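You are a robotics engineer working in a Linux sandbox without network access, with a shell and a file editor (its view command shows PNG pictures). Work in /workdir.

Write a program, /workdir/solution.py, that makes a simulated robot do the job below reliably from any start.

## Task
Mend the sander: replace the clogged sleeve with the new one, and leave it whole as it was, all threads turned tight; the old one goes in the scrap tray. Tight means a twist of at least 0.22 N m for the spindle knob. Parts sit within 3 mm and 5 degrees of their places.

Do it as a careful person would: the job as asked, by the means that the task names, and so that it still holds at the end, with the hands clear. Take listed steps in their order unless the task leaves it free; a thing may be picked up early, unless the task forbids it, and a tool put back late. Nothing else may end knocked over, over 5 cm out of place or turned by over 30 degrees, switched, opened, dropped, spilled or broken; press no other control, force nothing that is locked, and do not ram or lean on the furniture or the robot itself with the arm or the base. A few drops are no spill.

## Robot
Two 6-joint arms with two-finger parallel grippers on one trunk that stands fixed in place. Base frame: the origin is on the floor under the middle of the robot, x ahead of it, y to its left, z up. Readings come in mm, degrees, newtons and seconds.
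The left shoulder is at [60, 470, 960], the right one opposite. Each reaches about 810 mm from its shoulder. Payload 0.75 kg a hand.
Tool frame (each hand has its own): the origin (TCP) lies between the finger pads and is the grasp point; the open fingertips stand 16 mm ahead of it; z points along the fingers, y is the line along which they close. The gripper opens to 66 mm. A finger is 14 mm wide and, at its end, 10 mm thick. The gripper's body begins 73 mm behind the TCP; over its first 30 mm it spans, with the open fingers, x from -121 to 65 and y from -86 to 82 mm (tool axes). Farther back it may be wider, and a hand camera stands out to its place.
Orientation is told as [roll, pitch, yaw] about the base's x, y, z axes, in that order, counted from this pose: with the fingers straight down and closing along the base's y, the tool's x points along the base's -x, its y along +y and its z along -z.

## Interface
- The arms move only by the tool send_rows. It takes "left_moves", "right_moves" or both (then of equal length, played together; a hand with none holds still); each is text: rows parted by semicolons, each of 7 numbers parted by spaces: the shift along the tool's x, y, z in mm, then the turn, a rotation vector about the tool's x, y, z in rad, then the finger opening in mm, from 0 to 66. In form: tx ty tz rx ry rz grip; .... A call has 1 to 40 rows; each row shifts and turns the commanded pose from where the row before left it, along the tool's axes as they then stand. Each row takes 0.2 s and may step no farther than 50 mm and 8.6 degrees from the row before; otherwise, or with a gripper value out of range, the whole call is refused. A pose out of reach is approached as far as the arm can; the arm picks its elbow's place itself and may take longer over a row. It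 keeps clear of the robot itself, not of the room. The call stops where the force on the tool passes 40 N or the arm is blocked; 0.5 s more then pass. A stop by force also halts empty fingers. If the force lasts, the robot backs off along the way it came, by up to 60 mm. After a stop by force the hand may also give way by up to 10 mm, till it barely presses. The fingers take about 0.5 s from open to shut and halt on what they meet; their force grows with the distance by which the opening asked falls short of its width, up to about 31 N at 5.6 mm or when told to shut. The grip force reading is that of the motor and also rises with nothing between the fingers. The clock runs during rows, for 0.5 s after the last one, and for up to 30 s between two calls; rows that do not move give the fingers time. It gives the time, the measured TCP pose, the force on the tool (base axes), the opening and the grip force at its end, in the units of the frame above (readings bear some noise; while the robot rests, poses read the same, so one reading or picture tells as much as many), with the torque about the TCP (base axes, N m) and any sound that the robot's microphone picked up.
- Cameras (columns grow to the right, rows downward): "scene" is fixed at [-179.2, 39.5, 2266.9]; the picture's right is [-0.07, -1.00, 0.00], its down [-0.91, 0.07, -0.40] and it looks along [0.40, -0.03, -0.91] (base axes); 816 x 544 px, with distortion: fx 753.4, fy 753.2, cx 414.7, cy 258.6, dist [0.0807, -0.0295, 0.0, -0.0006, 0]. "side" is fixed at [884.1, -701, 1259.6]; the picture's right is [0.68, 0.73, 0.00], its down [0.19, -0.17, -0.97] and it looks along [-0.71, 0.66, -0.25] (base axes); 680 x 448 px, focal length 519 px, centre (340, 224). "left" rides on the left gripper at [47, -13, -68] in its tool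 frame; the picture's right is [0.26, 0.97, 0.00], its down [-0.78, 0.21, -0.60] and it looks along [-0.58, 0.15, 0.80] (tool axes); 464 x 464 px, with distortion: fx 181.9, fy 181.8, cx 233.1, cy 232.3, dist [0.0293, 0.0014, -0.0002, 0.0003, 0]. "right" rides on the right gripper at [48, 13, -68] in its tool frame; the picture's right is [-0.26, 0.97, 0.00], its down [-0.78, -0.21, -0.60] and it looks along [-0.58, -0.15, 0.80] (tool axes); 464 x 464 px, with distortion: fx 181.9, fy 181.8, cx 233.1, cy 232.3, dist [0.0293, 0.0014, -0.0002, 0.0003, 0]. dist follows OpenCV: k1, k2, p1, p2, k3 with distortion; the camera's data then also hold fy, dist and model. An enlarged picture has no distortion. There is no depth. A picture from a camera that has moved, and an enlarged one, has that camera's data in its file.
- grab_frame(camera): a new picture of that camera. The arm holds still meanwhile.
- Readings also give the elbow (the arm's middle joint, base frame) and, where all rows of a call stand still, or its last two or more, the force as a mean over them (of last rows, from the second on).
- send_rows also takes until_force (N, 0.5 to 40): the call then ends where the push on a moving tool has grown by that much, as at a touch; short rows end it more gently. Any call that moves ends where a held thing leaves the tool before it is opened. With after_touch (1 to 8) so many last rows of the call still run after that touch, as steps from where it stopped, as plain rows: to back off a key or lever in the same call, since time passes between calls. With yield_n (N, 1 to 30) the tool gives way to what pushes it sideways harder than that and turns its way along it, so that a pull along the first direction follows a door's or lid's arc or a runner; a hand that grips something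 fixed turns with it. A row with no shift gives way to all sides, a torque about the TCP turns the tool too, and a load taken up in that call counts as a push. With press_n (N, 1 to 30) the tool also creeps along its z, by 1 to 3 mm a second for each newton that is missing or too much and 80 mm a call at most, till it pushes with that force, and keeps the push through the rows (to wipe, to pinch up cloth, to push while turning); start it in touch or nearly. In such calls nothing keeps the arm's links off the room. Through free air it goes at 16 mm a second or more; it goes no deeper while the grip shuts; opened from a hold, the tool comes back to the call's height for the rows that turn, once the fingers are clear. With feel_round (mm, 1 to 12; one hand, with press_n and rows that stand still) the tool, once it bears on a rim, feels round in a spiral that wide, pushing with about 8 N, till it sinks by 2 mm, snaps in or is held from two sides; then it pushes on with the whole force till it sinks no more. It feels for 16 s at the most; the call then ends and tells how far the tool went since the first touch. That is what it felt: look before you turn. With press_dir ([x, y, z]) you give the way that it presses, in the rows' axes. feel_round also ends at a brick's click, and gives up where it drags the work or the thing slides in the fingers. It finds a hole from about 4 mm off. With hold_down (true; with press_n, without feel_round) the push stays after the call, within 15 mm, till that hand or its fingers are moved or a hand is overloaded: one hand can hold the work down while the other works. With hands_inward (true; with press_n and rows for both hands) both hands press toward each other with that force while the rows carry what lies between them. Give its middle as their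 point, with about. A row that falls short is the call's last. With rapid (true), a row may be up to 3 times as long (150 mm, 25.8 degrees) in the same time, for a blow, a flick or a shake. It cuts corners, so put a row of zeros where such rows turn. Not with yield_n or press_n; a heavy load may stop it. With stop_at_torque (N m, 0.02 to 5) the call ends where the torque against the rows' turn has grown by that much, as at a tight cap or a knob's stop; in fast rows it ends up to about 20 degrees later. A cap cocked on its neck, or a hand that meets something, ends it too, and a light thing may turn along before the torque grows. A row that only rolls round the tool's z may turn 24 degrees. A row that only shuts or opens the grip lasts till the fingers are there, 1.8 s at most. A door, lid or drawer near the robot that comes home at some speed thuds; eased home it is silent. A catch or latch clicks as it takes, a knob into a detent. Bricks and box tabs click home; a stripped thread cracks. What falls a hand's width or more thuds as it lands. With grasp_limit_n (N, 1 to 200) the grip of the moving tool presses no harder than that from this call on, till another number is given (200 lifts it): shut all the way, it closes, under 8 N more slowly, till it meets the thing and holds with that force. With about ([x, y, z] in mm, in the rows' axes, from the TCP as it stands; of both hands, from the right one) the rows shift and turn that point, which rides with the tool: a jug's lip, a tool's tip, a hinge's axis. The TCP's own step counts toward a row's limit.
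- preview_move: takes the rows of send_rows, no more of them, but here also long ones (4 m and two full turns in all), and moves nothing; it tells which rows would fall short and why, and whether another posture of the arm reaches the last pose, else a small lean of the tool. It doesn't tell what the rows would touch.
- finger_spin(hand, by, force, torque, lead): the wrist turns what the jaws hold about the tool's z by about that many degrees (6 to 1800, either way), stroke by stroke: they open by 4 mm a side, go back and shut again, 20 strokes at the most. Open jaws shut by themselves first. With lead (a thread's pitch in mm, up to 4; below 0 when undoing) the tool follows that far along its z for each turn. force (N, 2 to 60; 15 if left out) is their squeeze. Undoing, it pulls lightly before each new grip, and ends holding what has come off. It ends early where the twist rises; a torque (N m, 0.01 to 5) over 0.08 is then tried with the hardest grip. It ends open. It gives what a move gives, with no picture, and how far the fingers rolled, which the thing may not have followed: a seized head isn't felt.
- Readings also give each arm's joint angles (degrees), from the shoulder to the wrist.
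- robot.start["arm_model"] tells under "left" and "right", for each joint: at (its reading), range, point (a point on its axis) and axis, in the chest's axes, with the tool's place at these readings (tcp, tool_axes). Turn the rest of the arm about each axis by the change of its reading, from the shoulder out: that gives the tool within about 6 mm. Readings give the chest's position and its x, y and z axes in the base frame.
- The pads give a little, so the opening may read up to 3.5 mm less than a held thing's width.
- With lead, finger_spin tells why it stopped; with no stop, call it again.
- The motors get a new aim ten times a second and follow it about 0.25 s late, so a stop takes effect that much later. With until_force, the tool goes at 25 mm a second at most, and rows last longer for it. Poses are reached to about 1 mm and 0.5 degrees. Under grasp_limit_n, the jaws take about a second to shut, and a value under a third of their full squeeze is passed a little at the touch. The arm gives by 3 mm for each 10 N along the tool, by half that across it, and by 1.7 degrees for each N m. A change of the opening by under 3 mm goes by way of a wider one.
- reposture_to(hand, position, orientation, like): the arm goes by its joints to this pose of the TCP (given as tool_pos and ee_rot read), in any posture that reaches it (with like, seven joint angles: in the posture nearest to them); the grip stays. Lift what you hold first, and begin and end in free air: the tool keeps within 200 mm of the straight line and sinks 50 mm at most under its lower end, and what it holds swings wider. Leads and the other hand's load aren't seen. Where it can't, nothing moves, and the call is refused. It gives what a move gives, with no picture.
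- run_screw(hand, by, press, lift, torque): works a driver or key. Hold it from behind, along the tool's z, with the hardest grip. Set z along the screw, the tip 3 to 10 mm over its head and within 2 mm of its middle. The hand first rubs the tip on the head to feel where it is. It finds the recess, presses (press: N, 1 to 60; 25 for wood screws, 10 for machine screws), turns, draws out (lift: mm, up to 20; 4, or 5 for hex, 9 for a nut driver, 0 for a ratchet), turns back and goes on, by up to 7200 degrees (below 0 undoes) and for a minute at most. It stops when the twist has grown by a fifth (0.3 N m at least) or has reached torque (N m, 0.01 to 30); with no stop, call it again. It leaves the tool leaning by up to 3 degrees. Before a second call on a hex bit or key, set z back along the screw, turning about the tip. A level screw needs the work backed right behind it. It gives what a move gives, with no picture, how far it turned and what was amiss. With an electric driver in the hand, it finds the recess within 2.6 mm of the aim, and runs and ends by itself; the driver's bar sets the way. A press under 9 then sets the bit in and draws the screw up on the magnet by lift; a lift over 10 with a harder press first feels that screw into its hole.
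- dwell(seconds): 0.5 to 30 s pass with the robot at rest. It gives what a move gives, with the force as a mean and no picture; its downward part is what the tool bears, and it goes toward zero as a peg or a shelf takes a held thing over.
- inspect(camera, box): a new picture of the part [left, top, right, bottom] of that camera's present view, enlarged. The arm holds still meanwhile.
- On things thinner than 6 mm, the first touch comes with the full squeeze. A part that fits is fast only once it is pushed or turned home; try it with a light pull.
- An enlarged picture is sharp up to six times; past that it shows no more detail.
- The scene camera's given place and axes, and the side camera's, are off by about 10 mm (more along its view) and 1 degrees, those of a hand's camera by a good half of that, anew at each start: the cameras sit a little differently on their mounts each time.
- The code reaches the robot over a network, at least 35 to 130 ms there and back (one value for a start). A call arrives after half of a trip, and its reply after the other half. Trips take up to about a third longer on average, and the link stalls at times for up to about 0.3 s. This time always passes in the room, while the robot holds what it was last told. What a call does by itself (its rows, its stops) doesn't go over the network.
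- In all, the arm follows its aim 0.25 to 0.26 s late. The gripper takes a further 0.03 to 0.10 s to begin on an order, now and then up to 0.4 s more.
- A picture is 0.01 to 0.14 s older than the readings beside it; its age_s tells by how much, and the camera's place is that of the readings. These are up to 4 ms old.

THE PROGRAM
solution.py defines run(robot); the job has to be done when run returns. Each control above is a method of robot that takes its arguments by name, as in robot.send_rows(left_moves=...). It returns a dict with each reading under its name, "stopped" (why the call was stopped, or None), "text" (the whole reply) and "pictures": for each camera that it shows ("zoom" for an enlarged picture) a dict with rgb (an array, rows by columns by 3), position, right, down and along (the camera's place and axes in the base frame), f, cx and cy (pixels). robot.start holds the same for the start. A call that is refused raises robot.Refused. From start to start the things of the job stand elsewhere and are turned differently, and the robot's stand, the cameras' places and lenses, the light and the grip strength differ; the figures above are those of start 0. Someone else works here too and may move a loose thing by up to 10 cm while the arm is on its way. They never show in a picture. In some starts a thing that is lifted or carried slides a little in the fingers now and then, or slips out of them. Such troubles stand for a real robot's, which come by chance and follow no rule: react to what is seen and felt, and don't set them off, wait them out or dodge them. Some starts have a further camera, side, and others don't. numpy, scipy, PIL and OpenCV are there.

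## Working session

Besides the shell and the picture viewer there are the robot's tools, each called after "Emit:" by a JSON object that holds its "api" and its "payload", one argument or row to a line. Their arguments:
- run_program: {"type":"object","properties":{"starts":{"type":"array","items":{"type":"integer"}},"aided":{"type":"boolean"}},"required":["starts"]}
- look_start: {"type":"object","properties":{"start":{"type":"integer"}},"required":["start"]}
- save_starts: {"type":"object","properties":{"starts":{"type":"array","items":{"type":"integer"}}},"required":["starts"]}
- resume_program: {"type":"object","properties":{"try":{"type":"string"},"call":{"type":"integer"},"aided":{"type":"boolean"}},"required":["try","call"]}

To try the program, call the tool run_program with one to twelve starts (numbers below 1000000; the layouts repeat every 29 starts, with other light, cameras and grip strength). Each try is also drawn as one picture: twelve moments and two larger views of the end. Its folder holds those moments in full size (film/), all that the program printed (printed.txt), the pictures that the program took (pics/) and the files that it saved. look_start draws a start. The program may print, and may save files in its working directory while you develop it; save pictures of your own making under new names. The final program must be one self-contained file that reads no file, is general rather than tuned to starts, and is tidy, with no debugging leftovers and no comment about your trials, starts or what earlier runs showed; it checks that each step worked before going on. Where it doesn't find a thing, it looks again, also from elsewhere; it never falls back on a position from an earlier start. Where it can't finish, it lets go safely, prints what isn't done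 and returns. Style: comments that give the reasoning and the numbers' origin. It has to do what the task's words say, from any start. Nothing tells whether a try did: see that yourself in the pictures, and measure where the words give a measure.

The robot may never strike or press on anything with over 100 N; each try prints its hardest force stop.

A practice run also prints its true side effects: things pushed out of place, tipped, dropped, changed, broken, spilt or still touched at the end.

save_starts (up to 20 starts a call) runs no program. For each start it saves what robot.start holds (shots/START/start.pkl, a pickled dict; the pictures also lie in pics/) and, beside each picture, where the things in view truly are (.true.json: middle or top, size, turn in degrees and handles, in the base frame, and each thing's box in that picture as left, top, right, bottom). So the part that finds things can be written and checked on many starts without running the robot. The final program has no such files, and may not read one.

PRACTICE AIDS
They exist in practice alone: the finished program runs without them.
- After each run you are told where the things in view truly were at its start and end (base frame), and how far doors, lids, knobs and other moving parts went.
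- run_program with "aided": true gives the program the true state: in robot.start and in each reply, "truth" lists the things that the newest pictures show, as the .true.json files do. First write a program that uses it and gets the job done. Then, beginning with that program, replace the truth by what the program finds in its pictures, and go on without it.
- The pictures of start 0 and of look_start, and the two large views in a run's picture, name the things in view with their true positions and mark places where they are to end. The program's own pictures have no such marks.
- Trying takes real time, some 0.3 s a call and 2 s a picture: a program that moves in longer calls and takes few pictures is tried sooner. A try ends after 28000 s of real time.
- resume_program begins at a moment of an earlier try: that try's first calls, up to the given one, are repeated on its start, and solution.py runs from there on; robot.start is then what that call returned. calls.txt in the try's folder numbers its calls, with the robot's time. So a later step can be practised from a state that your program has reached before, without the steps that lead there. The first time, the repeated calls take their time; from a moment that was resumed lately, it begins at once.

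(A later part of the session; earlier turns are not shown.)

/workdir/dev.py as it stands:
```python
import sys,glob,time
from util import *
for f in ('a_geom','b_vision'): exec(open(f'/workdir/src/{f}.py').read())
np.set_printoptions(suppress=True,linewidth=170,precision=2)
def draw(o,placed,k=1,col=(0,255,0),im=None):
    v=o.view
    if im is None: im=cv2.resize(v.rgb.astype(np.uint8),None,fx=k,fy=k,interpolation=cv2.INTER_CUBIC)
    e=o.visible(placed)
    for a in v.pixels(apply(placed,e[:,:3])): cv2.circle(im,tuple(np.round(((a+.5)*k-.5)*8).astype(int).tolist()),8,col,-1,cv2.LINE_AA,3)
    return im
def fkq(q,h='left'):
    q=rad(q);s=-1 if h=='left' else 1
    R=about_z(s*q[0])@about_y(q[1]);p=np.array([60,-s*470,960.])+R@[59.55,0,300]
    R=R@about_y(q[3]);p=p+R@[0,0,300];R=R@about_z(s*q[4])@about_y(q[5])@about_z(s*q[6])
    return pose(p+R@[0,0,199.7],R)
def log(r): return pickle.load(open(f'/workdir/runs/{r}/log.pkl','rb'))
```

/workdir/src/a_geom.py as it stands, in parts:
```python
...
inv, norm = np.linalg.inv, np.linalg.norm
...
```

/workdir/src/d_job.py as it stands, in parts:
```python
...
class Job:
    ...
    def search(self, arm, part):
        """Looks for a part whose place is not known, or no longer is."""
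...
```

Emit:
{"api": "run_program", "payload": {
  "starts": [1,2,3,4,5,6,7,8,10,13,15,9],
  "aided": true
}}

```text
start 1: the program ran to its end; ended at 701 s after 666 calls; force stops 0; side effects: none; picture: runs/022_start1/film.png
truly, at the start (base frame, mm): spindle sander middle [424.0, 110.0, 984.0], turned -81.0 degrees; new sleeve middle [359.0, -71.0, 926.0], turned 6.0 degrees; drum washer middle [424.0, 110.0, 1047.0], turned -81.0 degrees; spacer collar middle [424.0, 110.0, 1059.0], turned -81.0 degrees; spindle knob middle [424.0, 110.0, 1076.0], turned -81.0 degrees; clogged sleeve middle [424.0, 110.0, 1004.0], turned -81.0 degrees; tray top [357.0, -218.0, 892.0], turned -89.0 degrees; scrap tray middle [357.0, -218.0, 903.0], turned -89.0 degrees; hand brush middle [590.0, -650.0, 939.0], turned -85.0 degrees
truly, at the end (base frame, mm): spindle sander middle [424.0, 111.0, 984.0], turned -81.0 degrees; new sleeve middle [424.0, 111.0, 1004.0], turned -6.0 degrees; drum washer middle [423.0, 111.0, 1047.0], turned -81.0 degrees; spacer collar middle [423.0, 111.0, 1059.0], turned -64.0 degrees; spindle knob middle [424.0, 111.0, 1076.0], turned -47.0 degrees; clogged sleeve middle [357.0, -220.0, 930.0], turned -86.0 degrees; tray top [357.0, -218.0, 892.0], turned -89.0 degrees; scrap tray middle [357.0, -218.0, 903.0], turned -89.0 degrees; hand brush middle [590.0, -650.0, 939.0], turned -85.0 degrees
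twist 0.44 height 0.1
done

start 2: the program ran to its end; ended at 731 s after 692 calls; force stops 0; side effects: none; picture: runs/022_start2/film.png
truly, at the start (base frame, mm): spindle sander middle [419.0, 104.0, 984.0], turned -90.0 degrees; new sleeve middle [447.0, -105.0, 926.0], turned 51.0 degrees; drum washer middle [419.0, 104.0, 1047.0], turned -90.0 degrees; spacer collar middle [419.0, 104.0, 1059.0], turned -90.0 degrees; spindle knob middle [419.0, 104.0, 1076.0], turned -90.0 degrees; clogged sleeve middle [419.0, 104.0, 1004.0], turned -90.0 degrees; tray top [332.0, -250.0, 892.0], turned -116.0 degrees; scrap tray middle [332.0, -250.0, 903.0], turned -116.0 degrees; hand brush middle [540.0, -700.0, 939.0], turned -85.0 degrees
truly, at the end (base frame, mm): spindle sander middle [418.0, 104.0, 984.0], turned -90.0 degrees; new sleeve middle [418.0, 104.0, 1004.0], turned 52.0 degrees; drum washer middle [418.0, 104.0, 1047.0], turned -90.0 degrees; spacer collar middle [418.0, 103.0, 1059.0], turned -81.0 degrees; spindle knob middle [418.0, 104.0, 1076.0], turned -35.0 degrees; clogged sleeve middle [336.0, -249.0, 930.0], turned -104.0 degrees; tray top [332.0, -250.0, 892.0], turned -116.0 degrees; scrap tray middle [332.0, -250.0, 903.0], turned -116.0 degrees; hand brush middle [540.0, -700.0, 939.0], turned -85.0 degrees
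twist 0.46 height -0.2
done

start 3: the program ran to its end; ended at 730 s after 690 calls; force stops 0; side effects: none; picture: runs/022_start3/film.png
truly, at the start (base frame, mm): spindle sander middle [413.0, 120.0, 984.0], turned -107.0 degrees; new sleeve middle [427.0, -61.0, 926.0], turned 176.0 degrees; drum washer middle [413.0, 120.0, 1047.0], turned -107.0 degrees; spacer collar middle [413.0, 120.0, 1059.0], turned -107.0 degrees; spindle knob middle [413.0, 120.0, 1076.0], turned -107.0 degrees; clogged sleeve middle [413.0, 120.0, 1004.0], turned -107.0 degrees; tray top [460.0, -232.0, 892.0], turned -81.0 degrees; scrap tray middle [460.0, -232.0, 903.0], turned -81.0 degrees
truly, at the end (base frame, mm): spindle sander middle [411.0, 119.0, 984.0], turned -108.0 degrees; new sleeve middle [412.0, 120.0, 1004.0], turned -158.0 degrees; drum washer middle [412.0, 119.0, 1047.0], turned -108.0 degrees; spacer collar middle [412.0, 119.0, 1059.0], turned -111.0 degrees; spindle knob middle [411.0, 119.0, 1076.0], turned -87.0 degrees; clogged sleeve middle [459.0, -233.0, 930.0], turned -140.0 degrees; tray top [460.0, -232.0, 892.0], turned -81.0 degrees; scrap tray middle [460.0, -232.0, 903.0], turned -81.0 degrees
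twist 0.44 height -0.1
done

start 4: the program ran to its end; ended at 200 s after 170 calls; force stops 0; side effects: none; picture: runs/022_start4/film.png
truly, at the start (base frame, mm): spindle sander middle [417.0, 162.0, 984.0], turned -82.0 degrees; new sleeve middle [421.0, -16.0, 926.0], turned 89.0 degrees; drum washer middle [417.0, 162.0, 1047.0], turned -82.0 degrees; spacer collar middle [417.0, 162.0, 1059.0], turned -82.0 degrees; spindle knob middle [417.0, 162.0, 1076.0], turned -82.0 degrees; clogged sleeve middle [417.0, 162.0, 1004.0], turned -82.0 degrees; tray top [418.0, -185.0, 892.0], turned -107.0 degrees; scrap tray middle [418.0, -185.0, 903.0], turned -107.0 degrees; hand brush middle [590.0, -650.0, 939.0], turned -85.0 degrees
truly, at the end (base frame, mm): spindle sander middle [417.0, 162.0, 984.0], turned -82.0 degrees; new sleeve middle [421.0, -16.0, 926.0], turned 89.0 degrees; drum washer middle [417.0, 163.0, 1048.0], turned -82.0 degrees; spacer collar middle [417.0, 162.0, 1059.0], turned -69.0 degrees; spindle knob middle [413.0, 233.0, 976.0], turned -28.0 degrees; clogged sleeve middle [417.0, 163.0, 1004.0], turned -82.0 degrees; tray top [418.0, -185.0, 892.0], turned -107.0 degrees; scrap tray middle [418.0, -185.0, 903.0], turned -107.0 degrees; hand brush middle [590.0, -650.0, 939.0], turned -85.0 degrees
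Trying again: the left arm was stopped (stopped in row 2 (left hand): the held thing left the tool; the commanded pose is now the measured one)
pc Trouble('the collar is nowhere to be seen')

start 5: the program ran to its end; ended at 682 s after 657 calls; force stops 0; side effects: none; picture: runs/022_start5/film.png
truly, at the start (base frame, mm): spindle sander middle [377.0, 173.0, 984.0], turned -92.0 degrees; new sleeve middle [381.0, -34.0, 926.0], turned -75.0 degrees; drum washer middle [377.0, 173.0, 1047.0], turned -92.0 degrees; spacer collar middle [377.0, 173.0, 1059.0], turned -92.0 degrees; spindle knob middle [377.0, 173.0, 1076.0], turned -92.0 degrees; clogged sleeve middle [377.0, 173.0, 1004.0], turned -92.0 degrees; tray top [400.0, -171.0, 892.0], turned -93.0 degrees; hand brush middle [590.0, -600.0, 939.0], turned -85.0 degrees; scrap tray middle [400.0, -171.0, 903.0], turned -93.0 degrees
truly, at the end (base frame, mm): spindle sander middle [376.0, 173.0, 984.0], turned -93.0 degrees; new sleeve middle [376.0, 173.0, 1004.0], turned -41.0 degrees; drum washer middle [375.0, 173.0, 1047.0], turned -88.0 degrees; spacer collar middle [375.0, 173.0, 1059.0], turned -95.0 degrees; spindle knob middle [376.0, 173.0, 1076.0], turned -69.0 degrees; clogged sleeve middle [396.0, -175.0, 930.0], turned -112.0 degrees; tray top [400.0, -171.0, 892.0], turned -93.0 degrees; hand brush middle [590.0, -600.0, 939.0], turned -85.0 degrees; scrap tray middle [400.0, -171.0, 903.0], turned -93.0 degrees
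twist 0.46 height 0.2
done

start 6: the program ran to its end; ended at 378 s after 331 calls; force stops 0; side effects: none; picture: runs/022_start6/film.png
truly, at the start (base frame, mm): spindle sander middle [419.0, 121.0, 984.0], turned -89.0 degrees; new sleeve middle [317.0, -61.0, 926.0], turned 173.0 degrees; drum washer middle [419.0, 121.0, 1047.0], turned -89.0 degrees; spacer collar middle [419.0, 121.0, 1059.0], turned -89.0 degrees; spindle knob middle [419.0, 121.0, 1076.0], turned -89.0 degrees; clogged sleeve middle [419.0, 121.0, 1004.0], turned -89.0 degrees; tray top [340.0, -199.0, 892.0], turned -90.0 degrees; scrap tray middle [340.0, -199.0, 903.0], turned -90.0 degrees; hand brush middle [540.0, -700.0, 939.0], turned -85.0 degrees
truly, at the end (base frame, mm): spindle sander middle [419.0, 121.0, 984.0], turned -88.0 degrees; new sleeve middle [370.0, -73.0, 915.0], turned -152.0 degrees; drum washer middle [354.0, 182.0, 970.0], turned -79.0 degrees; spacer collar middle [348.0, 117.0, 973.0], turned -66.0 degrees; spindle knob middle [423.0, 191.0, 976.0], turned -31.0 degrees; clogged sleeve middle [339.0, -199.0, 930.0], turned -93.0 degrees; tray top [341.0, -199.0, 892.0], turned -90.0 degrees; scrap tray middle [341.0, -199.0, 903.0], turned -90.0 degrees
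Trying again: the right arm was stopped (stopped in row 6 (right hand): the held thing left the tool; the commanded pose is now the measured one)
bs Trouble('the new sleeve is nowhere to be seen')

start 7: the program ran to its end; ended at 711 s after 713 calls; force stops 0; side effects: none; picture: runs/022_start7/film.png
truly, at the start (base frame, mm): spindle sander middle [400.0, 110.0, 984.0], turned -94.0 degrees; new sleeve middle [417.0, -58.0, 926.0], turned -48.0 degrees; drum washer middle [400.0, 110.0, 1047.0], turned -94.0 degrees; spacer collar middle [400.0, 110.0, 1059.0], turned -94.0 degrees; spindle knob middle [400.0, 110.0, 1076.0], turned -94.0 degrees; clogged sleeve middle [400.0, 110.0, 1004.0], turned -94.0 degrees; tray top [370.0, -247.0, 892.0], turned -102.0 degrees; scrap tray middle [370.0, -247.0, 903.0], turned -102.0 degrees; hand brush middle [540.0, -700.0, 939.0], turned -85.0 degrees
truly, at the end (base frame, mm): spindle sander middle [400.0, 110.0, 984.0], turned -94.0 degrees; new sleeve middle [400.0, 111.0, 1004.0], turned -35.0 degrees; drum washer middle [401.0, 110.0, 1047.0], turned -91.0 degrees; spacer collar middle [401.0, 110.0, 1059.0], turned -111.0 degrees; spindle knob middle [400.0, 110.0, 1076.0], turned -89.0 degrees; clogged sleeve middle [367.0, -248.0, 930.0], turned -121.0 degrees; tray top [370.0, -247.0, 892.0], turned -102.0 degrees; scrap tray middle [370.0, -247.0, 903.0], turned -102.0 degrees; hand brush middle [540.0, -700.0, 939.0], turned -85.0 degrees
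twist 0.43 height -0.2
done

start 8: the program ran to its end; ended at 713 s after 640 calls; force stops 0; side effects: none; picture: runs/022_start8/film.png
truly, at the start (base frame, mm): spindle sander middle [331.0, 78.0, 984.0], turned -97.0 degrees; new sleeve middle [328.0, -120.0, 926.0], turned 99.0 degrees; drum washer middle [331.0, 78.0, 1047.0], turned -97.0 degrees; spacer collar middle [331.0, 78.0, 1059.0], turned -97.0 degrees; spindle knob middle [331.0, 78.0, 1076.0], turned -97.0 degrees; clogged sleeve middle [331.0, 78.0, 1004.0], turned -97.0 degrees; tray top [274.0, -282.0, 892.0], turned -86.0 degrees; scrap tray middle [274.0, -282.0, 903.0], turned -86.0 degrees; hand brush middle [540.0, -700.0, 939.0], turned -85.0 degrees
truly, at the end (base frame, mm): spindle sander middle [332.0, 79.0, 984.0], turned -96.0 degrees; new sleeve middle [331.0, 79.0, 1004.0], turned 107.0 degrees; drum washer middle [331.0, 79.0, 1047.0], turned -98.0 degrees; spacer collar middle [331.0, 78.0, 1059.0], turned -96.0 degrees; spindle knob middle [332.0, 79.0, 1076.0], turned -63.0 degrees; clogged sleeve middle [271.0, -285.0, 930.0], turned -113.0 degrees; tray top [274.0, -282.0, 892.0], turned -86.0 degrees; scrap tray middle [274.0, -282.0, 903.0], turned -86.0 degrees; hand brush middle [540.0, -700.0, 939.0], turned -85.0 degrees
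twist 0.43 height -0.1
done

start 10: the program ran to its end; ended at 273 s after 245 calls; force stops 0; side effects: none; picture: runs/022_start10/film.png
truly, at the start (base frame, mm): spindle sander middle [377.0, 84.0, 984.0], turned -78.0 degrees; new sleeve middle [412.0, -80.0, 926.0], turned -2.0 degrees; drum washer middle [377.0, 84.0, 1047.0], turned -78.0 degrees; spacer collar middle [377.0, 84.0, 1059.0], turned -78.0 degrees; spindle knob middle [377.0, 84.0, 1076.0], turned -78.0 degrees; clogged sleeve middle [377.0, 84.0, 1004.0], turned -78.0 degrees; tray top [334.0, -219.0, 892.0], turned -68.0 degrees; scrap tray middle [334.0, -219.0, 903.0], turned -68.0 degrees; hand brush middle [540.0, -700.0, 939.0], turned -85.0 degrees
truly, at the end (base frame, mm): spindle sander middle [378.0, 85.0, 984.0], turned -77.0 degrees; new sleeve middle [412.0, -80.0, 926.0], turned -2.0 degrees; drum washer middle [301.0, 134.0, 970.0], turned -61.0 degrees; spacer collar middle [311.0, 70.0, 973.0], turned -63.0 degrees; spindle knob middle [367.0, 156.0, 976.0], turned -19.0 degrees; clogged sleeve middle [328.0, 11.0, 1004.0], turned -60.0 degrees; tray top [334.0, -219.0, 892.0], turned -68.0 degrees; scrap tray middle [334.0, -219.0, 903.0], turned -68.0 degrees
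ps Trouble('the right camera does not find the sander')

start 13: the program ran to its end; ended at 696 s after 702 calls; force stops 0; side effects: none; picture: runs/022_start13/film.png
truly, at the start (base frame, mm): spindle sander middle [451.0, 202.0, 984.0], turned -75.0 degrees; new sleeve middle [397.0, 10.0, 926.0], turned -114.0 degrees; drum washer middle [451.0, 202.0, 1047.0], turned -75.0 degrees; spacer collar middle [451.0, 202.0, 1059.0], turned -75.0 degrees; spindle knob middle [451.0, 202.0, 1076.0], turned -75.0 degrees; clogged sleeve middle [451.0, 202.0, 1004.0], turned -75.0 degrees; tray top [413.0, -144.0, 892.0], turned -54.0 degrees; hand brush middle [590.0, -600.0, 939.0], turned -85.0 degrees; scrap tray middle [413.0, -144.0, 903.0], turned -54.0 degrees
truly, at the end (base frame, mm): spindle sander middle [451.0, 201.0, 984.0], turned -75.0 degrees; new sleeve middle [450.0, 201.0, 1004.0], turned -98.0 degrees; drum washer middle [451.0, 200.0, 1047.0], turned -78.0 degrees; spacer collar middle [451.0, 201.0, 1059.0], turned -78.0 degrees; spindle knob middle [451.0, 201.0, 1076.0], turned -21.0 degrees; clogged sleeve middle [420.0, -134.0, 930.0], turned -62.0 degrees; tray top [413.0, -144.0, 892.0], turned -54.0 degrees; hand brush middle [590.0, -600.0, 939.0], turned -85.0 degrees; scrap tray middle [413.0, -144.0, 903.0], turned -54.0 degrees
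twist 0.43 height -0.1
done

start 15: the program ran to its end; ended at 718 s after 682 calls; force stops 0; side effects: none; picture: runs/022_start15/film.png
truly, at the start (base frame, mm): spindle sander middle [382.0, 68.0, 984.0], turned -110.0 degrees; new sleeve middle [340.0, -162.0, 926.0], turned -48.0 degrees; drum washer middle [382.0, 68.0, 1047.0], turned -110.0 degrees; spacer collar middle [382.0, 68.0, 1059.0], turned -110.0 degrees; spindle knob middle [382.0, 68.0, 1076.0], turned -110.0 degrees; clogged sleeve middle [382.0, 68.0, 1004.0], turned -110.0 degrees; tray top [488.0, -279.0, 892.0], turned -99.0 degrees; scrap tray middle [488.0, -279.0, 903.0], turned -99.0 degrees; hand brush middle [590.0, -700.0, 939.0], turned -85.0 degrees
truly, at the end (base frame, mm): spindle sander middle [378.0, 67.0, 984.0], turned -113.0 degrees; new sleeve middle [378.0, 67.0, 1004.0], turned -31.0 degrees; drum washer middle [378.0, 67.0, 1047.0], turned -114.0 degrees; spacer collar middle [378.0, 67.0, 1059.0], turned -120.0 degrees; spindle knob middle [378.0, 67.0, 1076.0], turned -79.0 degrees; clogged sleeve middle [484.0, -283.0, 930.0], turned -161.0 degrees; tray top [488.0, -279.0, 892.0], turned -99.0 degrees; scrap tray middle [488.0, -279.0, 903.0], turned -99.0 degrees; hand brush middle [590.0, -700.0, 939.0], turned -85.0 degrees
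twist 0.47 height -0.1
done

start 9: the program ran to its end; ended at 256 s after 244 calls; force stops 0; side effects: ss worn is still touched; picture: runs/022_start9/film.png
truly, at the start (base frame, mm): spindle sander middle [404.0, 136.0, 984.0], turned -67.0 degrees; new sleeve middle [330.0, -68.0, 926.0], turned -38.0 degrees; drum washer middle [404.0, 136.0, 1047.0], turned -67.0 degrees; spacer collar middle [404.0, 136.0, 1059.0], turned -67.0 degrees; spindle knob middle [404.0, 136.0, 1076.0], turned -67.0 degrees; clogged sleeve middle [404.0, 136.0, 1004.0], turned -67.0 degrees; tray top [422.0, -212.0, 892.0], turned -84.0 degrees; scrap tray middle [422.0, -212.0, 903.0], turned -84.0 degrees; hand brush middle [590.0, -650.0, 939.0], turned -85.0 degrees
truly, at the end (base frame, mm): spindle sander middle [404.0, 136.0, 984.0], turned -67.0 degrees; new sleeve middle [330.0, -68.0, 926.0], turned -38.0 degrees; drum washer middle [324.0, 169.0, 970.0], turned -40.0 degrees; spacer collar middle [340.0, 106.0, 973.0], turned -45.0 degrees; spindle knob middle [382.0, 204.0, 976.0], turned -4.0 degrees; clogged sleeve middle [348.0, 80.0, 1108.0], turned -45.0 degrees; tray top [422.0, -212.0, 892.0], turned -84.0 degrees; scrap tray middle [422.0, -212.0, 903.0], turned -84.0 degrees; hand brush middle [590.0, -650.0, 939.0], turned -85.0 degrees
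ps Refused('row 2 steps farther than a row can; nothing moved')
```

```bash
cd /workdir; for r in 4 6 9 10; do echo "== $r"; grep -v "sight True" runs/022_start$r/trace.txt | cut -c1-190 | grep -v "^  File\|^    [a-z^~]" | tail -n 22 | head -n 21; done
```

```text
== 4
187.2 #160    REST right
191.4 #162    settle True n=2 [0.7,0.1,0.3] tip[-46.7,52.4,150.1] gap 37.9/0 F[-1,1,-2] tw-0.01 q[-40,-0,78,-1,88,2]
191.4 #162    settle True n=0 [0.7,0.1,0.3] tip[-46.7,52.4,150.1] gap 37.9/0 F[-1,1,-2] tw-0.01 q[-40,-0,78,-1,88,2]
194.9 #165    settle True n=1 [2.2,2.2,0.7] tip[-66.3,15.3,152.2] gap 37.9/0 F[-2,3,-2] tw-0.02 q[-50,5,71,10,93,-42]
194.9 #165    settle True n=0 [2.2,2.2,0.7] tip[-66.3,15.3,152.2] gap 37.9/0 F[-2,3,-2] tw-0.02 q[-50,5,71,10,93,-42]
199.5 #168    settle True n=1 [1.2,1.4,0.6] tip[-9.0,69.1,148.6] gap 37.9/0 F[-3,2,-2] tw0.01 q[-30,5,71,-11,94,45]
199.5 #168    settle True n=0 [1.2,1.4,0.6] tip[-9.0,69.1,148.6] gap 37.9/0 F[-3,2,-2] tw0.01 q[-30,5,71,-11,94,45]
199.5 #170    !!! Trouble the collar is nowhere to be seen
199.5 #170  Traceback (most recent call last):
               ~^^^^^^^^^^^^
               ~^^^^^^^^^^^^
<run_path>.Mishap: the left arm was stopped (stopped in row 2 (left hand): the held thing left the tool; the commanded pose is now the measured one)

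During handling of the above exception, another exception occurred:

Traceback (most recent call last):
<run_path>.Trouble: the collar is nowhere to be seen
== 6
363.1 #314    settle True n=2 [2.7,5.6,0.6] tip[-145.7,-235.0,144.4] gap 65.5/0 F[-0,-1,-2] tw0.01 q[56,4,73,4,91,-2]
363.1 #314    settle True n=0 [2.7,5.6,0.6] tip[-145.7,-235.0,144.4] gap 65.5/0 F[-0,-1,-2] tw0.01 q[56,4,73,4,91,-2]
369.2 #321    settle True n=2 [0.7,0.6,0.1] tip[-107.1,-248.4,150.6] gap 65.5/0 F[-4,-3,-3] tw-0.03 q[46,9,65,14,97,-45]
369.2 #321    settle True n=0 [0.7,0.6,0.1] tip[-107.1,-248.4,150.6] gap 65.5/0 F[-4,-3,-3] tw-0.03 q[46,9,65,14,97,-45]
375.7 #326    settle True n=1 [1.3,3.0,1.2] tip[-174.6,-202.7,147.0] gap 65.5/0 F[-1,-1,-1] tw-0.04 q[66,10,65,-7,97,41]
375.7 #326    settle True n=0 [1.3,3.0,1.2] tip[-174.6,-202.7,147.0] gap 65.5/0 F[-1,-1,-1] tw-0.04 q[66,10,65,-7,97,41]
375.7 #331    !!! Trouble the new sleeve is nowhere to be seen
375.7 #331  Traceback (most recent call last):
               ~^^^^^^^^^^^^
               ~^^^^^^^^^^^^
<run_path>.Mishap: the right arm was stopped (stopped in row 6 (right hand): the held thing left the tool; the commanded pose is now the measured one)

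During handling of the above exception, another exception occurred:

Traceback (most recent call last):
<run_path>.Trouble: the new sleeve is nowhere to be seen
== 9
236.5 #221    settle True n=2 [0.5,3.0,0.2] tip[1.3,-2.9,103.0] gap 66.1/0 F[-2,1,1] tw0.02 q[-45,11,74,4,76,1]
236.5 #221    settle True n=0 [0.5,3.0,0.2] tip[1.3,-2.9,103.0] gap 66.1/0 F[-2,1,1] tw0.02 q[-45,11,74,4,76,1]
236.5 #223    spot True 1.00/170 d[-0.1,0.1,0.0][0.0,0.2,-0.0] clogged sleeve [0.0,0.3,0.0] y0 l0.2 TRUE[0,1,0] y55 t0
236.5 #223    plan left cost 3.1 heading -68 (-68) tilt 20
238.1 #224    settle True n=1 [0.8,2.8,0.3] tip[1.8,-2.7,92.8] gap 66.1/0 F[1,0,1] tw0.03 q[-45,12,75,4,76,2]
238.9 #225    settle True n=1 [0.5,1.6,0.1] tip[1.6,-2.2,80.4] gap 66.1/0 F[-0,-2,1] tw0.01 q[-45,12,77,4,74,2]
238.9 #227    spot True 0.99/168 d[0.2,-0.1,-0.0][0.0,0.1,0.0] clogged sleeve [0.0,0.3,-0.0] y0 l0.1 TRUE[0,1,0] y55 t0
240.3 #228    settle True n=1 [0.3,1.0,0.4] tip[1.2,-2.1,49.0] gap 66.1/0 F[1,-0,1] tw-0.01 q[-45,12,82,4,68,2]
240.3 #228    settle True n=0 [0.3,3.0,0.4] tip[1.2,-2.1,49.0] gap 66.1/0 F[1,-0,1] tw-0.01 q[-45,12,82,4,68,2]
242.7 #229    grip tip[1.2,-2.1,48.2] gap 54.0/8 F[-1,2,-1] tw-0.03 q[-45,12,82,4,68,2]
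250.5 #236    rise n=7 tip[2.8,-2.5,179.3] gap 53.7/8 F[-1,4,-4] tw0.03 q[-45,18,49,3,97,2]
250.5 #238    check_grasp True 0.95/162 d[0.4,0.2,-0.7][0.1,-0.5,0.0] clogged sleeve [2.1,0.9,130.6] y71 l1.3 TRUE[1,1,131] y54 t0
250.5 #238  PUT_DOWN left
255.7 #243  Traceback (most recent call last):
                             ~^^
                                                                                                                                                                                          ~~~~
               ~^^^^^^^^^^^^
               ~^^^^^^^^^^^^
              ~~~~~~~~~~~~~~~~~~~~^^^^^^^^^^^^^^^^^^^^^^^^^^^^^^^^^^^^^^^^^^^
           ~~~~~~~~~~~~^^
Refused: row 2 steps farther than a row can; nothing moved
== 10
257.5 #234    rise n=3 tip[-62.0,-60.5,96.3] gap 65.8/0 F[-2,5,-2] tw-0.01 q[-63,22,58,9,82,-35]
257.5 #236    spot True 0.94/167 d[-1.9,-1.0,-0.4][0.4,-0.3,-0.0] clogged sleeve [-64.4,-61.2,-1.3] y20 l0.6 TRUE[-65,-61,0] y71 t0
257.5 #236  plan right cost 0.0 heading 48 (48) tilt 20
257.5 #236  REST left
263.8 #238    settle True n=2 [2.7,3.0,0.7] tip[5.1,397.5,173.3] gap 65.8/0 F[4,-1,3] tw-0.00 q[0,-19,90,-0,109,0]
263.8 #238    settle True n=0 [2.7,3.0,0.7] tip[5.1,397.5,173.3] gap 65.8/0 F[4,-1,3] tw-0.00 q[0,-19,90,-0,109,0]
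267.9 #239  settle True n=1 [1.5,4.2,1.1] tip[-124.6,-132.9,175.8] gap 66.0/0 F[-1,-2,-1] tw0.01 q[60,14,53,-1,96,0]
267.9 #239  settle True n=0 [1.5,4.2,1.1] tip[-124.6,-132.9,175.8] gap 66.0/0 F[-1,-2,-1] tw0.01 q[60,14,53,-1,96,0]
267.9 #240  sight False 0.32/39 d[-0.5,-0.7,0.5][0.8,-1.6,0.7] patch[0.0,0.0,0.0]
269.9 #241  settle True n=1 [4.3,2.8,0.6] tip[-163.6,-171.1,187.2] gap 66.0/0 F[3,2,2] tw-0.00 q[60,-1,72,-0,88,0]
269.9 #241  settle True n=0 [4.3,2.8,0.6] tip[-163.6,-171.1,187.2] gap 66.0/0 F[3,2,2] tw-0.00 q[60,-1,72,-0,88,0]
269.9 #242  sight False 0.55/67 d[0.7,-2.6,1.6][-0.3,1.5,0.7] patch[0.0,0.0,0.0]
272.6 #244  settle True n=2 [0.4,0.2,0.5] tip[-145.4,-152.8,210.2] gap 66.0/0 F[-2,-2,-2] tw0.01 q[60,0,68,-0,83,-0]
272.6 #244  settle True n=0 [0.4,0.2,0.5] tip[-145.4,-152.8,210.2] gap 66.0/0 F[-2,-2,-2] tw0.01 q[60,0,68,-0,83,-0]
272.6 #245  sight False 0.46/71 d[0.5,0.4,4.0][-8.8,11.0,5.0] patch[0.0,0.0,0.0]
272.6 #245  !!! Trouble the right camera does not find the sander
272.6 #245  Traceback (most recent call last):
                             ~^^
                                                                                                                                                                                          ~~~~
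               ~^^^^^^^^^^^^
<run_path>.Trouble: the right camera does not find the sander
```

```bash
cd /workdir && cat > tt.sh <<'E'
# tt.sh run pattern before after
grep -v "sight True" runs/$1/trace.txt | grep "^ *[0-9.]* #" | cut -c1-${5:-180} | grep -m1 -B$3 -A$4 -- "$2"
E
chmod +x tt.sh; ./tt.sh 022_start4 "STOP" 4 7; echo; ./tt.sh 022_start6 "STOP" 5 7; tail -n 7 runs/022_start9/calls.txt | cut -c1-400; grep -h "STOP\|!!!" runs/022_*/trace.txt | grep -v "torque grew" | cut -c1-100
```

```text
167.2 #140    spot True 0.95/63 d[-0.0,-0.1,0.1][0.0,0.1,-0.0] collar [-0.1,-0.0,86.3] y0 l0.1 TRUE[0,1,86] y54 t0
169.3 #142    settle True n=2 [0.9,0.6,0.2] tip[-1.0,-0.2,93.8] gap 38.1/0 F[3,-2,1] tw0.04 q[-40,4,86,-1,65,2]
174.0 #147    settle True n=5 [0.7,0.5,0.2] tip[-0.8,-0.1,90.9] gap 38.1/0 F[-2,3,-1] tw0.00 q[-40,4,86,-1,65,2]
174.9 #148    grip tip[-1.6,-0.5,91.0] gap 21.1/27 F[-2,2,1] tw-0.01 q[-40,4,86,-1,65,2]
178.0 #151    STOP stopped in row 2 (left hand): the held thing left the tool; the commanded pose is now the measured one
178.0 #151    !!! Mishap the left arm was stopped (stopped in row 2 (left hand): the held thing left the tool; the commanded pose is now the measured one)
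178.0 #151  RECOVER collar left
178.9 #152    grip tip[-0.8,-1.4,124.6] gap 37.9/0 F[1,-1,1] tw-0.00 q[-40,5,79,-1,71,2]
181.8 #155    rise n=3 tip[-0.0,-2.3,155.5] gap 37.9/0 F[-2,3,-2] tw0.02 q[-40,6,72,-1,77,2]
181.8 #157    REST left
187.2 #159      settle True n=2 [1.7,0.2,0.4] tip[-73.1,325.1,175.6] gap 37.9/0 F[2,-0,1] tw0.00 q[0,-19,91,-0,109,0]
187.2 #159      settle True n=0 [1.7,0.2,0.4] tip[-73.1,325.1,175.6] gap 37.9/0 F[2,-0,1] tw0.00 q[0,-19,91,-0,109,0]

334.7 #293    grip tip[-105.9,-178.4,-29.7] gap 54.2/9 F[-0,0,-0] tw0.01 q[62,11,103,-18,42,37]
337.8 #296    rise n=3 tip[-105.7,-177.9,-10.7] gap 54.0/9 F[-1,1,-3] tw-0.03 q[62,10,100,-16,45,35]
337.8 #297    check_grasp True 0.87/152 d[-0.1,-0.1,-0.3][-0.0,-0.5,-0.0] new sleeve [-108.1,-179.2,-60.9] y0 l1.4 TRUE[-108,-177,-59] y28 t0
337.8 #297  PUT_DOWN right
339.6 #298    settle True n=1 [1.7,0.9,0.5] tip[-104.1,-177.5,60.4] gap 54.0/9 F[2,0,-2] tw0.01 q[62,6,91,-13,57,30]
342.0 #299    STOP stopped in row 6 (right hand): the held thing left the tool; the commanded pose is now the measured one
342.0 #299    !!! Mishap the right arm was stopped (stopped in row 6 (right hand): the held thing left the tool; the commanded pose is now the measured one)
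342.0 #299  RECOVER new sleeve right
343.0 #300    grip tip[-62.3,-59.4,84.9] gap 65.5/0 F[-1,-1,-2] tw0.02 q[59,32,48,2,71,-2]
345.5 #302    rise n=2 tip[-62.1,-59.5,114.8] gap 65.5/0 F[-3,-5,-2] tw-0.00 q[59,34,39,2,78,-2]
345.5 #307    REST right
355.1 #309      settle True n=2 [1.9,5.6,0.7] tip[-135.9,-595.6,174.8] gap 65.5/0 F[2,0,3] tw0.02 q[0,-20,90,0,110,-0]
355.1 #309      settle True n=0 [1.9,5.6,0.7] tip[-135.9,-595.6,174.8] gap 65.5/0 F[2,0,3] tw0.02 q[0,-20,90,0,110,-0]
237 250.6 s inspect
238 250.7 s grab_frame
239 252.6 s send_rows
240 253.4 s send_rows
241 254.2 s send_rows
242 254.9 s send_rows
243 255.7 s send_rows
272.6 #245  !!! Trouble the right camera does not find the sander
178.0 #151    STOP stopped in row 2 (left hand): the held thing left the tool; the commanded pose is
178.0 #151    !!! Mishap the left arm was stopped (stopped in row 2 (left hand): the held thing left
199.5 #170    !!! Trouble the collar is nowhere to be seen
342.0 #299    STOP stopped in row 6 (right hand): the held thing left the tool; the commanded pose i
342.0 #299    !!! Mishap the right arm was stopped (stopped in row 6 (right hand): the held thing le
375.7 #331    !!! Trouble the new sleeve is nowhere to be seen
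```

```bash
cd /workdir && ls runs/022_start9/film | tail -4; cat fv.py | head -40; python - <<'E'
import cv2,numpy as np,glob
a=cv2.imread('runs/022_start9/film.png');print(a.shape)
b=cv2.imread('runs/022_start6/film.png')
cv2.imwrite('v/a.png',np.vstack([a[600:],b[600:]]))
E
```

```text
08_155s.png
09_184s.png
10_231s.png
11_256s.png
# fv.py run call [call...] : draw fits
from dev import *
SH={s.name:s for s in (SANDER,SLEEVE,WASHER,COLLAR,KNOB)}
def shp(n): return SH.get(n) or (Fingers(n) if not isinstance(n,str) else globals()[n.upper()])
def fits(run):
    r=glob.glob('/workdir/runs/'+run+'*')[0]
    return pickle.load(open(r+'/fits.pkl','rb'))
def outl(f):
    p=dict(f['pic']);p['rgb']=cv2.imdecode(p['png'],1)
    return Outline(View(p),[(shp(n),a) for n,a in f['pieces']],[(shp(n),a) for n,a in f['blockers']])
if __name__=='__main__':
    F=fits(sys.argv[1]);ims=[]
    for c in sys.argv[2:]:
        f=[f for f in F if f['call']==int(c)][-1];o=outl(f);k=480/o.view.size[0]
        im=draw(o,f['out'][0],k);cv2.putText(im,'%s %.2f/%d'%(c,f['out'][1],f['out'][2]),(5,15),0,.5,(255,255,0),1);ims.append(im)
    save('v/f.png',grid(ims,3))
(1000, 1280, 3)
```

View /workdir/v/a.png

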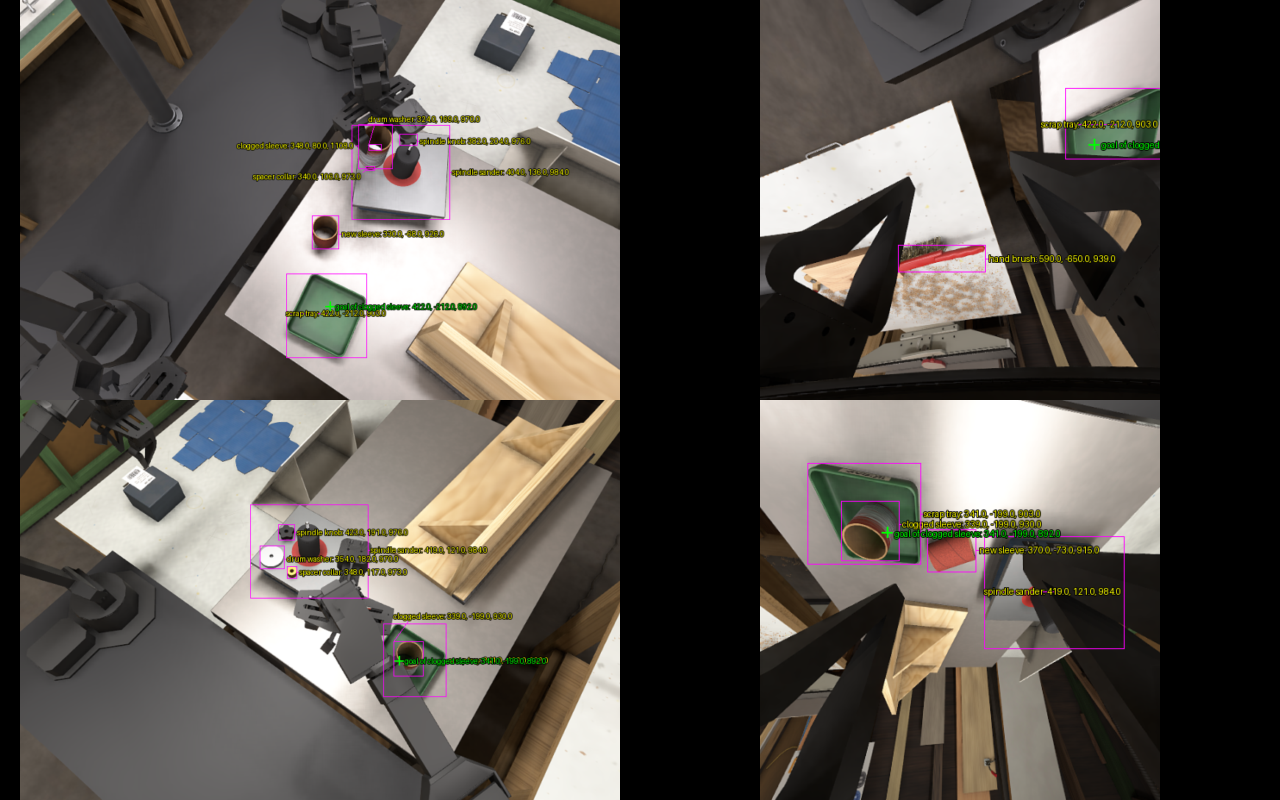

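```bash
cd /workdir && python fv.py 022_start10 240 242 245
```

```text
(no output)
```

View /workdir/v/f.png

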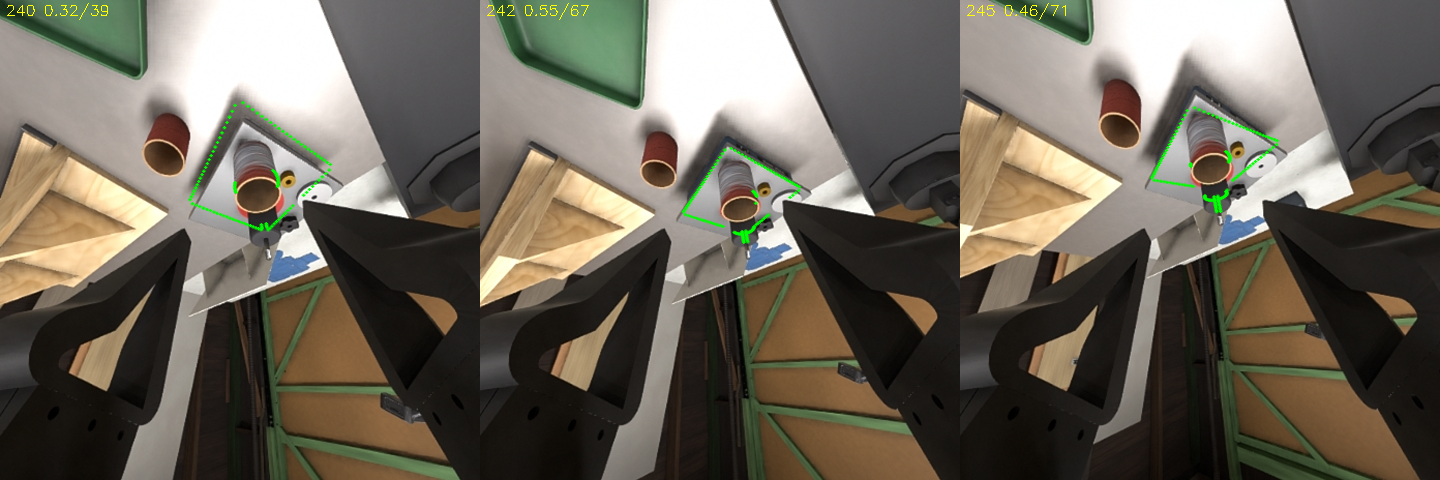

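```bash
cd /workdir && cat > st.py <<'E'
import sys,re,glob,numpy as np
rows={}
for run in sys.argv[1:]:
  for d in sorted(glob.glob('runs/'+run+'*')):
    for l in open(d+'/trace.txt'):
        m=re.search(r'#(\d+) +(sight|spot|check_grasp) (True|False) ([\d.]+)/(\d+) d\[(.*?)\]\[(.*?)\](.*)',l)
        if not m: continue
        kind=m[2]; rest=m[8]; dd=np.array(eval(m[6])); rr=np.array(eval(m[7]))
        name='' if kind=='sight' else re.match(r' ([a-z ]+) \[',rest)[1]
        err=0
        t=re.search(r'\[([-\d.,]+)\] y.*TRUE\[([-\d.,]+)\]',rest)
        if t:
            a,b=np.array(eval(t[1])),np.array(eval(t[2])); err=np.linalg.norm(a-b) if np.linalg.norm(b[:2])<120 else 0
        rows.setdefault((kind,name),[]).append((float(m[4]),int(m[5]),np.linalg.norm(dd),np.linalg.norm(rr),err,m[3]=='True',d[5:]+'#'+m[1]))
for k,v in sorted(rows.items()):
    ok=[x for x in v if x[5]];a=np.array([x[:5] for x in ok])
    print(k,len(v),'fail',len(v)-len(ok),'share',np.percentile(a[:,0],[0,2,10,50]).round(2),'n',int(a[:,1].min()),'d',np.percentile(a[:,2],[50,98,100]).round(1),'r',np.percentile(a[:,3],[50,98,100]).round(1),'err',np.percentile(a[:,4],[50,98,100]).round(1),'| low',min(ok)[6],'d',max(ok,key=lambda x:x[2])[6],'err',max(ok,key=lambda x:x[4])[6])
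E
python st.py 022; for d in runs/022_*; do echo $d $(grep -m1 "search n" $d/trace.txt | grep -o "\[.*") $(grep -m1 "spot.*new sleeve" $d/trace.txt | grep -o "d\[.*")  $(grep "fit_tray" $d/trace.txt | grep -o "\[.*"); done | cut -c1-330
```

```text
('check_grasp', 'clogged sleeve') 51 fail 0 share [0.86 0.86 0.87 0.92] n 144 d [0.1 2.3 5.6] r [0.1 1.  1.6] err [0.8 2.8 3.2] | low 022_start5#291 d 022_start15#234 err 022_start8#255
('check_grasp', 'collar') 79 fail 0 share [0.88 0.88 0.93 0.98] n 37 d [0.1 1.2 4.4] r [0.1 0.4 2.1] err [0.9 1.9 4.5] | low 022_start2#535 d 022_start15#489 err 022_start1#495
('check_grasp', 'knob') 77 fail 0 share [0.93 0.94 0.94 0.98] n 88 d [0.1 1.8 4. ] r [0.2 1.1 1.3] err [0.9 1.7 1.8] | low 022_start7#622 d 022_start2#588 err 022_start5#548
('check_grasp', 'new sleeve') 68 fail 0 share [0.73 0.82 0.86 0.91] n 75 d [0.  2.6 2.9] r [0.  0.7 0.9] err [1.2 3.3 4.1] | low 022_start15#396 d 022_start5#323 err 022_start1#327
('check_grasp', 'washer') 71 fail 0 share [0.87 0.88 0.9  0.94] n 76 d [0.  1.4 1.6] r [0.1 0.7 0.8] err [1.1 2.1 2.2] | low 022_start8#407 d 022_start13#198 err 022_start3#204
('sight', '') 858 fail 12 share [0.62 0.82 0.87 0.93] n 52 d [ 0.9  4.8 14.3] r [0.2 3.1 5.8] err [0. 0. 0.] | low 022_start13#262 d 022_start6#247 err 022_start1#8
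('spot', 'clogged sleeve') 59 fail 0 share [0.94 0.96 0.98 0.99] n 146 d [1.5 3.9 4.2] r [0.4 1.3 1.4] err [0.8 3.8 4.9] | low 022_start10#236 d 022_start6#251 err 022_start6#247
('spot', 'collar') 59 fail 0 share [0.92 0.94 0.95 1.  ] n 55 d [0.4 1.7 2.3] r [0.2 0.9 1. ] err [0.7 2.  2.2] | low 022_start6#121 d 022_start10#159 err 022_start2#483
('spot', 'knob') 292 fail 0 share [0.92 0.93 0.94 0.97] n 90 d [0.2 1.2 1.6] r [ 0.4 18.2 18.8] err [0.7 1.6 1.9] | low 022_start7#663 d 022_start10#119 err 022_start7#93
('spot', 'new sleeve') 50 fail 0 share [0.94 0.97 0.98 0.99] n 152 d [ 1.8 10.3 25. ] r [0.6 1.2 1.3] err [0.9 3.  3.2] | low 022_start13#319 d 022_start15#306 err 022_start13#356
('spot', 'washer') 57 fail 0 share [0.85 0.86 0.88 0.95] n 85 d [0.5 3.6 4.2] r [0.3 1.2 1.3] err [0.8 3.  3.8] | low 022_start8#162 d 022_start1#210 err 022_start6#197
runs/022_start1 [-91.9,-169.9,-79.3] y71 l0.5 TRUE[-93,-169,-78] y69 t0 d[-0.5,3.0,2.2][-0.4,0.2,0.0] new sleeve [-94.3,-169.1,-77.0] y0 l0.5 TRUE[-92,-169,-78] y69 t0 [-121.0,-313.5,-74.0] [-113.0,-317.5,-74.0] TRUE[-116,-314,-78] y46 t0
runs/022_start10 [-2.5,-169.9,-78.2] y0 l0.9 TRUE[0,-168,-78] y58 t0
runs/022_start13 [-103.4,-171.6,-78.8] y0 l0.3 TRUE[-102,-171,-78] y15 t0 d[2.8,-4.0,1.2][-0.1,-0.6,-0.0] new sleeve [-98.5,-174.1,-77.6] y71 l0.7 TRUE[-102,-171,-78] y15 t0 [-129.3,-325.8,-74.0] [-105.3,-317.8,-74.0] TRUE[-126,-323,-78] y3 t0 [-105.3,-317.8,-74.0] [-109.3,-317.8,-74.0] TRUE[-126,-323,-78] y3 t0
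runs/022_start15 [40.1,-231.0,-79.7] y71 l0.3 TRUE[39,-230,-78] y44 t0 d[19.8,-15.2,0.6][-0.5,0.0,-0.0] new sleeve [61.0,-216.7,-79.1] y0 l0.5 TRUE[55,-224,-78] y47 t0 [221.0,-289.2,-74.0] [245.0,-269.2,-74.0] TRUE[237,-274,-78] y68 t0 [245.0,-269.2,-74.0] [245.0,-269.2,-74.0] TRUE[237,-274,-78] y68 t0
runs/022_start2 [29.1,-212.1,-79.3] y71 l0.6 TRUE[28,-209,-78] y51 t0 d[1.7,2.2,-1.5][-0.6,-0.9,0.0] new sleeve [30.3,-209.1,-80.8] y71 l1.1 TRUE[29,-208,-78] y51 t0 [-94.2,-355.5,-74.0] [-82.2,-355.5,-74.0] TRUE[-86,-353,-78] y28 t0
runs/022_start3 [64.9,-170.7,-78.0] y71 l0.1 TRUE[66,-169,-78] y49 t0 d[0.9,-2.3,-0.5][-0.2,-0.3,-0.0] new sleeve [67.8,-170.6,-78.5] y71 l0.4 TRUE[70,-168,-78] y50 t0 [153.5,-326.6,-74.0] [145.5,-326.6,-74.0] TRUE[154,-320,-78] y9 t0
runs/022_start4 [-18.5,-178.7,-79.4] y71 l0.4 TRUE[-21,-177,-78] y9 t0
runs/022_start5 [14.0,-209.2,-79.2] y71 l0.8 TRUE[11,-207,-78] y71 t0 d[9.9,1.3,0.8][-0.2,-0.6,0.0] new sleeve [21.9,-201.9,-78.3] y71 l0.6 TRUE[16,-206,-78] y0 t0 [37.7,-347.9,-74.0] [45.7,-335.9,-74.0] TRUE[42,-342,-78] y54 t0 [45.7,-335.9,-74.0] [45.7,-335.9,-74.0] TRUE[42,-342,-78] y54 t0
runs/022_start6 [-107.0,-180.0,-78.0] y71 l0.5 TRUE[-105,-180,-78] y28 t0 d[-1.8,0.2,-1.9][0.7,-0.9,0.0] new sleeve [-108.0,-179.4,-79.9] y71 l1.2 TRUE[-108,-178,-78] y27 t0 [-85.4,-320.6,-74.0] [-89.4,-320.6,-74.0] TRUE[-90,-317,-78] y52 t0
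runs/022_start7 [28.3,-167.9,-79.0] y71 l0.6 TRUE[29,-166,-78] y28 t0 d[1.2,0.1,-0.4][-0.2,-1.2,-0.0] new sleeve [30.2,-165.8,-79.4] y71 l1.2 TRUE[29,-166,-78] y28 t0 [-11.8,-360.7,-74.0] [-3.8,-360.7,-74.0] TRUE[-5,-358,-78] y46 t0
runs/022_start8 [19.6,-197.4,-78.9] y71 l0.4 TRUE[21,-197,-78] y34 t0 d[7.2,1.8,-1.7][-0.6,-0.3,0.0] new sleeve [22.4,-190.3,-80.6] y71 l0.7 TRUE[21,-197,-78] y34 t0 [-14.5,-366.5,-74.0] [-2.5,-362.5,-74.0] TRUE[-13,-364,-78] y65 t0
runs/022_start9 [-154.0,-160.8,-76.0] y71 l0.7 TRUE[-148,-159,-78] y11 t0
```

```bash
cd /workdir && grep "sight False\|sight True 0\.[67]" runs/022_*/trace.txt | cut -c6-130; python fv.py 022_start13 262 > /dev/null
```

```text
022_start1/trace.txt:504.9 #495    sight True 0.79/88 d[-5.3,-0.3,-1.2][0.0,-0.5,0.1] patch[5.5,0.1,2.4]
022_start10/trace.txt:267.9 #240  sight False 0.32/39 d[-0.5,-0.7,0.5][0.8,-1.6,0.7] patch[0.0,0.0,0.0]
022_start10/trace.txt:269.9 #242  sight False 0.55/67 d[0.7,-2.6,1.6][-0.3,1.5,0.7] patch[0.0,0.0,0.0]
022_start10/trace.txt:272.6 #245  sight False 0.46/71 d[0.5,0.4,4.0][-8.8,11.0,5.0] patch[0.0,0.0,0.0]
022_start13/trace.txt:271.7 #262  sight True 0.62/109 d[1.5,4.5,-4.5][-0.4,0.1,-2.7] patch[1.2,-5.2,17.5]
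022_start13/trace.txt:275.4 #265    sight True 0.79/103 d[1.4,-0.2,-3.9][1.4,3.9,-0.1] patch[-13.4,2.2,5.2]
022_start2/trace.txt:  7.5 #8  sight True 0.73/257 d[-2.8,-3.6,5.2][2.7,3.4,-2.4] patch[-0.1,1.9,0.7]
022_start2/trace.txt: 14.7 #10  sight True 0.68/260 d[0.5,0.9,1.0][-0.7,0.2,0.0] patch[-0.8,-1.3,-1.5]
022_start3/trace.txt:343.6 #311    sight False 0.92/36 d[0.2,-1.6,-2.0][0.3,0.0,0.1] patch[0.3,1.2,-0.1]
022_start3/trace.txt:348.9 #315    sight False 0.82/27 d[-0.8,-0.2,-1.4][0.1,0.0,0.1] patch[0.3,1.2,-0.1]
022_start3/trace.txt:358.0 #324    sight False 0.87/13 d[-0.5,-0.6,-2.8][0.1,0.1,0.0] patch[0.3,1.2,-0.1]
022_start4/trace.txt: 16.7 #12  sight True 0.77/288 d[-2.3,3.4,0.2][-0.2,0.2,-0.4] patch[1.7,-2.0,-0.8]
022_start6/trace.txt:274.6 #241  sight False 0.34/51 d[2.3,1.5,-4.2][12.3,-7.4,8.6] patch[0.0,0.0,0.0]
022_start6/trace.txt:277.0 #243  sight True 0.76/139 d[2.9,1.0,-3.3][1.2,3.3,1.5] patch[9.7,2.7,-7.9]
022_start7/trace.txt: 11.0 #10  sight True 0.73/280 d[0.3,1.5,3.8][-0.1,0.3,-0.7] patch[0.2,-1.3,-2.7]
022_start7/trace.txt:327.3 #311    sight False 0.90/37 d[0.9,-1.4,0.7][0.7,-0.6,0.1] patch[0.5,1.1,-0.1]
022_start7/trace.txt:332.2 #315    sight False 0.89/34 d[1.7,-1.5,1.2][0.7,-0.1,-0.2] patch[0.5,1.1,-0.1]
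022_start7/trace.txt:342.0 #326    sight False 0.92/22 d[0.8,-0.4,1.0][0.6,-0.1,-0.2] patch[0.5,1.1,-0.1]
022_start7/trace.txt:483.6 #499    sight True 0.76/179 d[-0.5,0.8,-0.7][0.5,0.1,0.1] patch[1.2,0.5,-0.3]
022_start8/trace.txt:281.7 #241  sight True 0.76/189 d[1.8,2.7,-2.8][1.2,-0.3,-2.9] patch[0.8,-4.1,1.3]
022_start8/trace.txt:333.4 #287    sight False 0.84/32 d[0.2,-0.7,0.1][0.5,-0.1,0.5] patch[-2.1,1.7,0.2]
022_start8/trace.txt:342.6 #296    sight False 0.67/20 d[-1.3,0.6,-1.3][-0.0,0.1,0.0] patch[-2.1,1.7,0.2]
022_start9/trace.txt: 15.0 #11  sight True 0.72/267 d[0.8,3.2,0.2][0.2,0.3,-0.1] patch[-0.3,-4.3,11.9]
```

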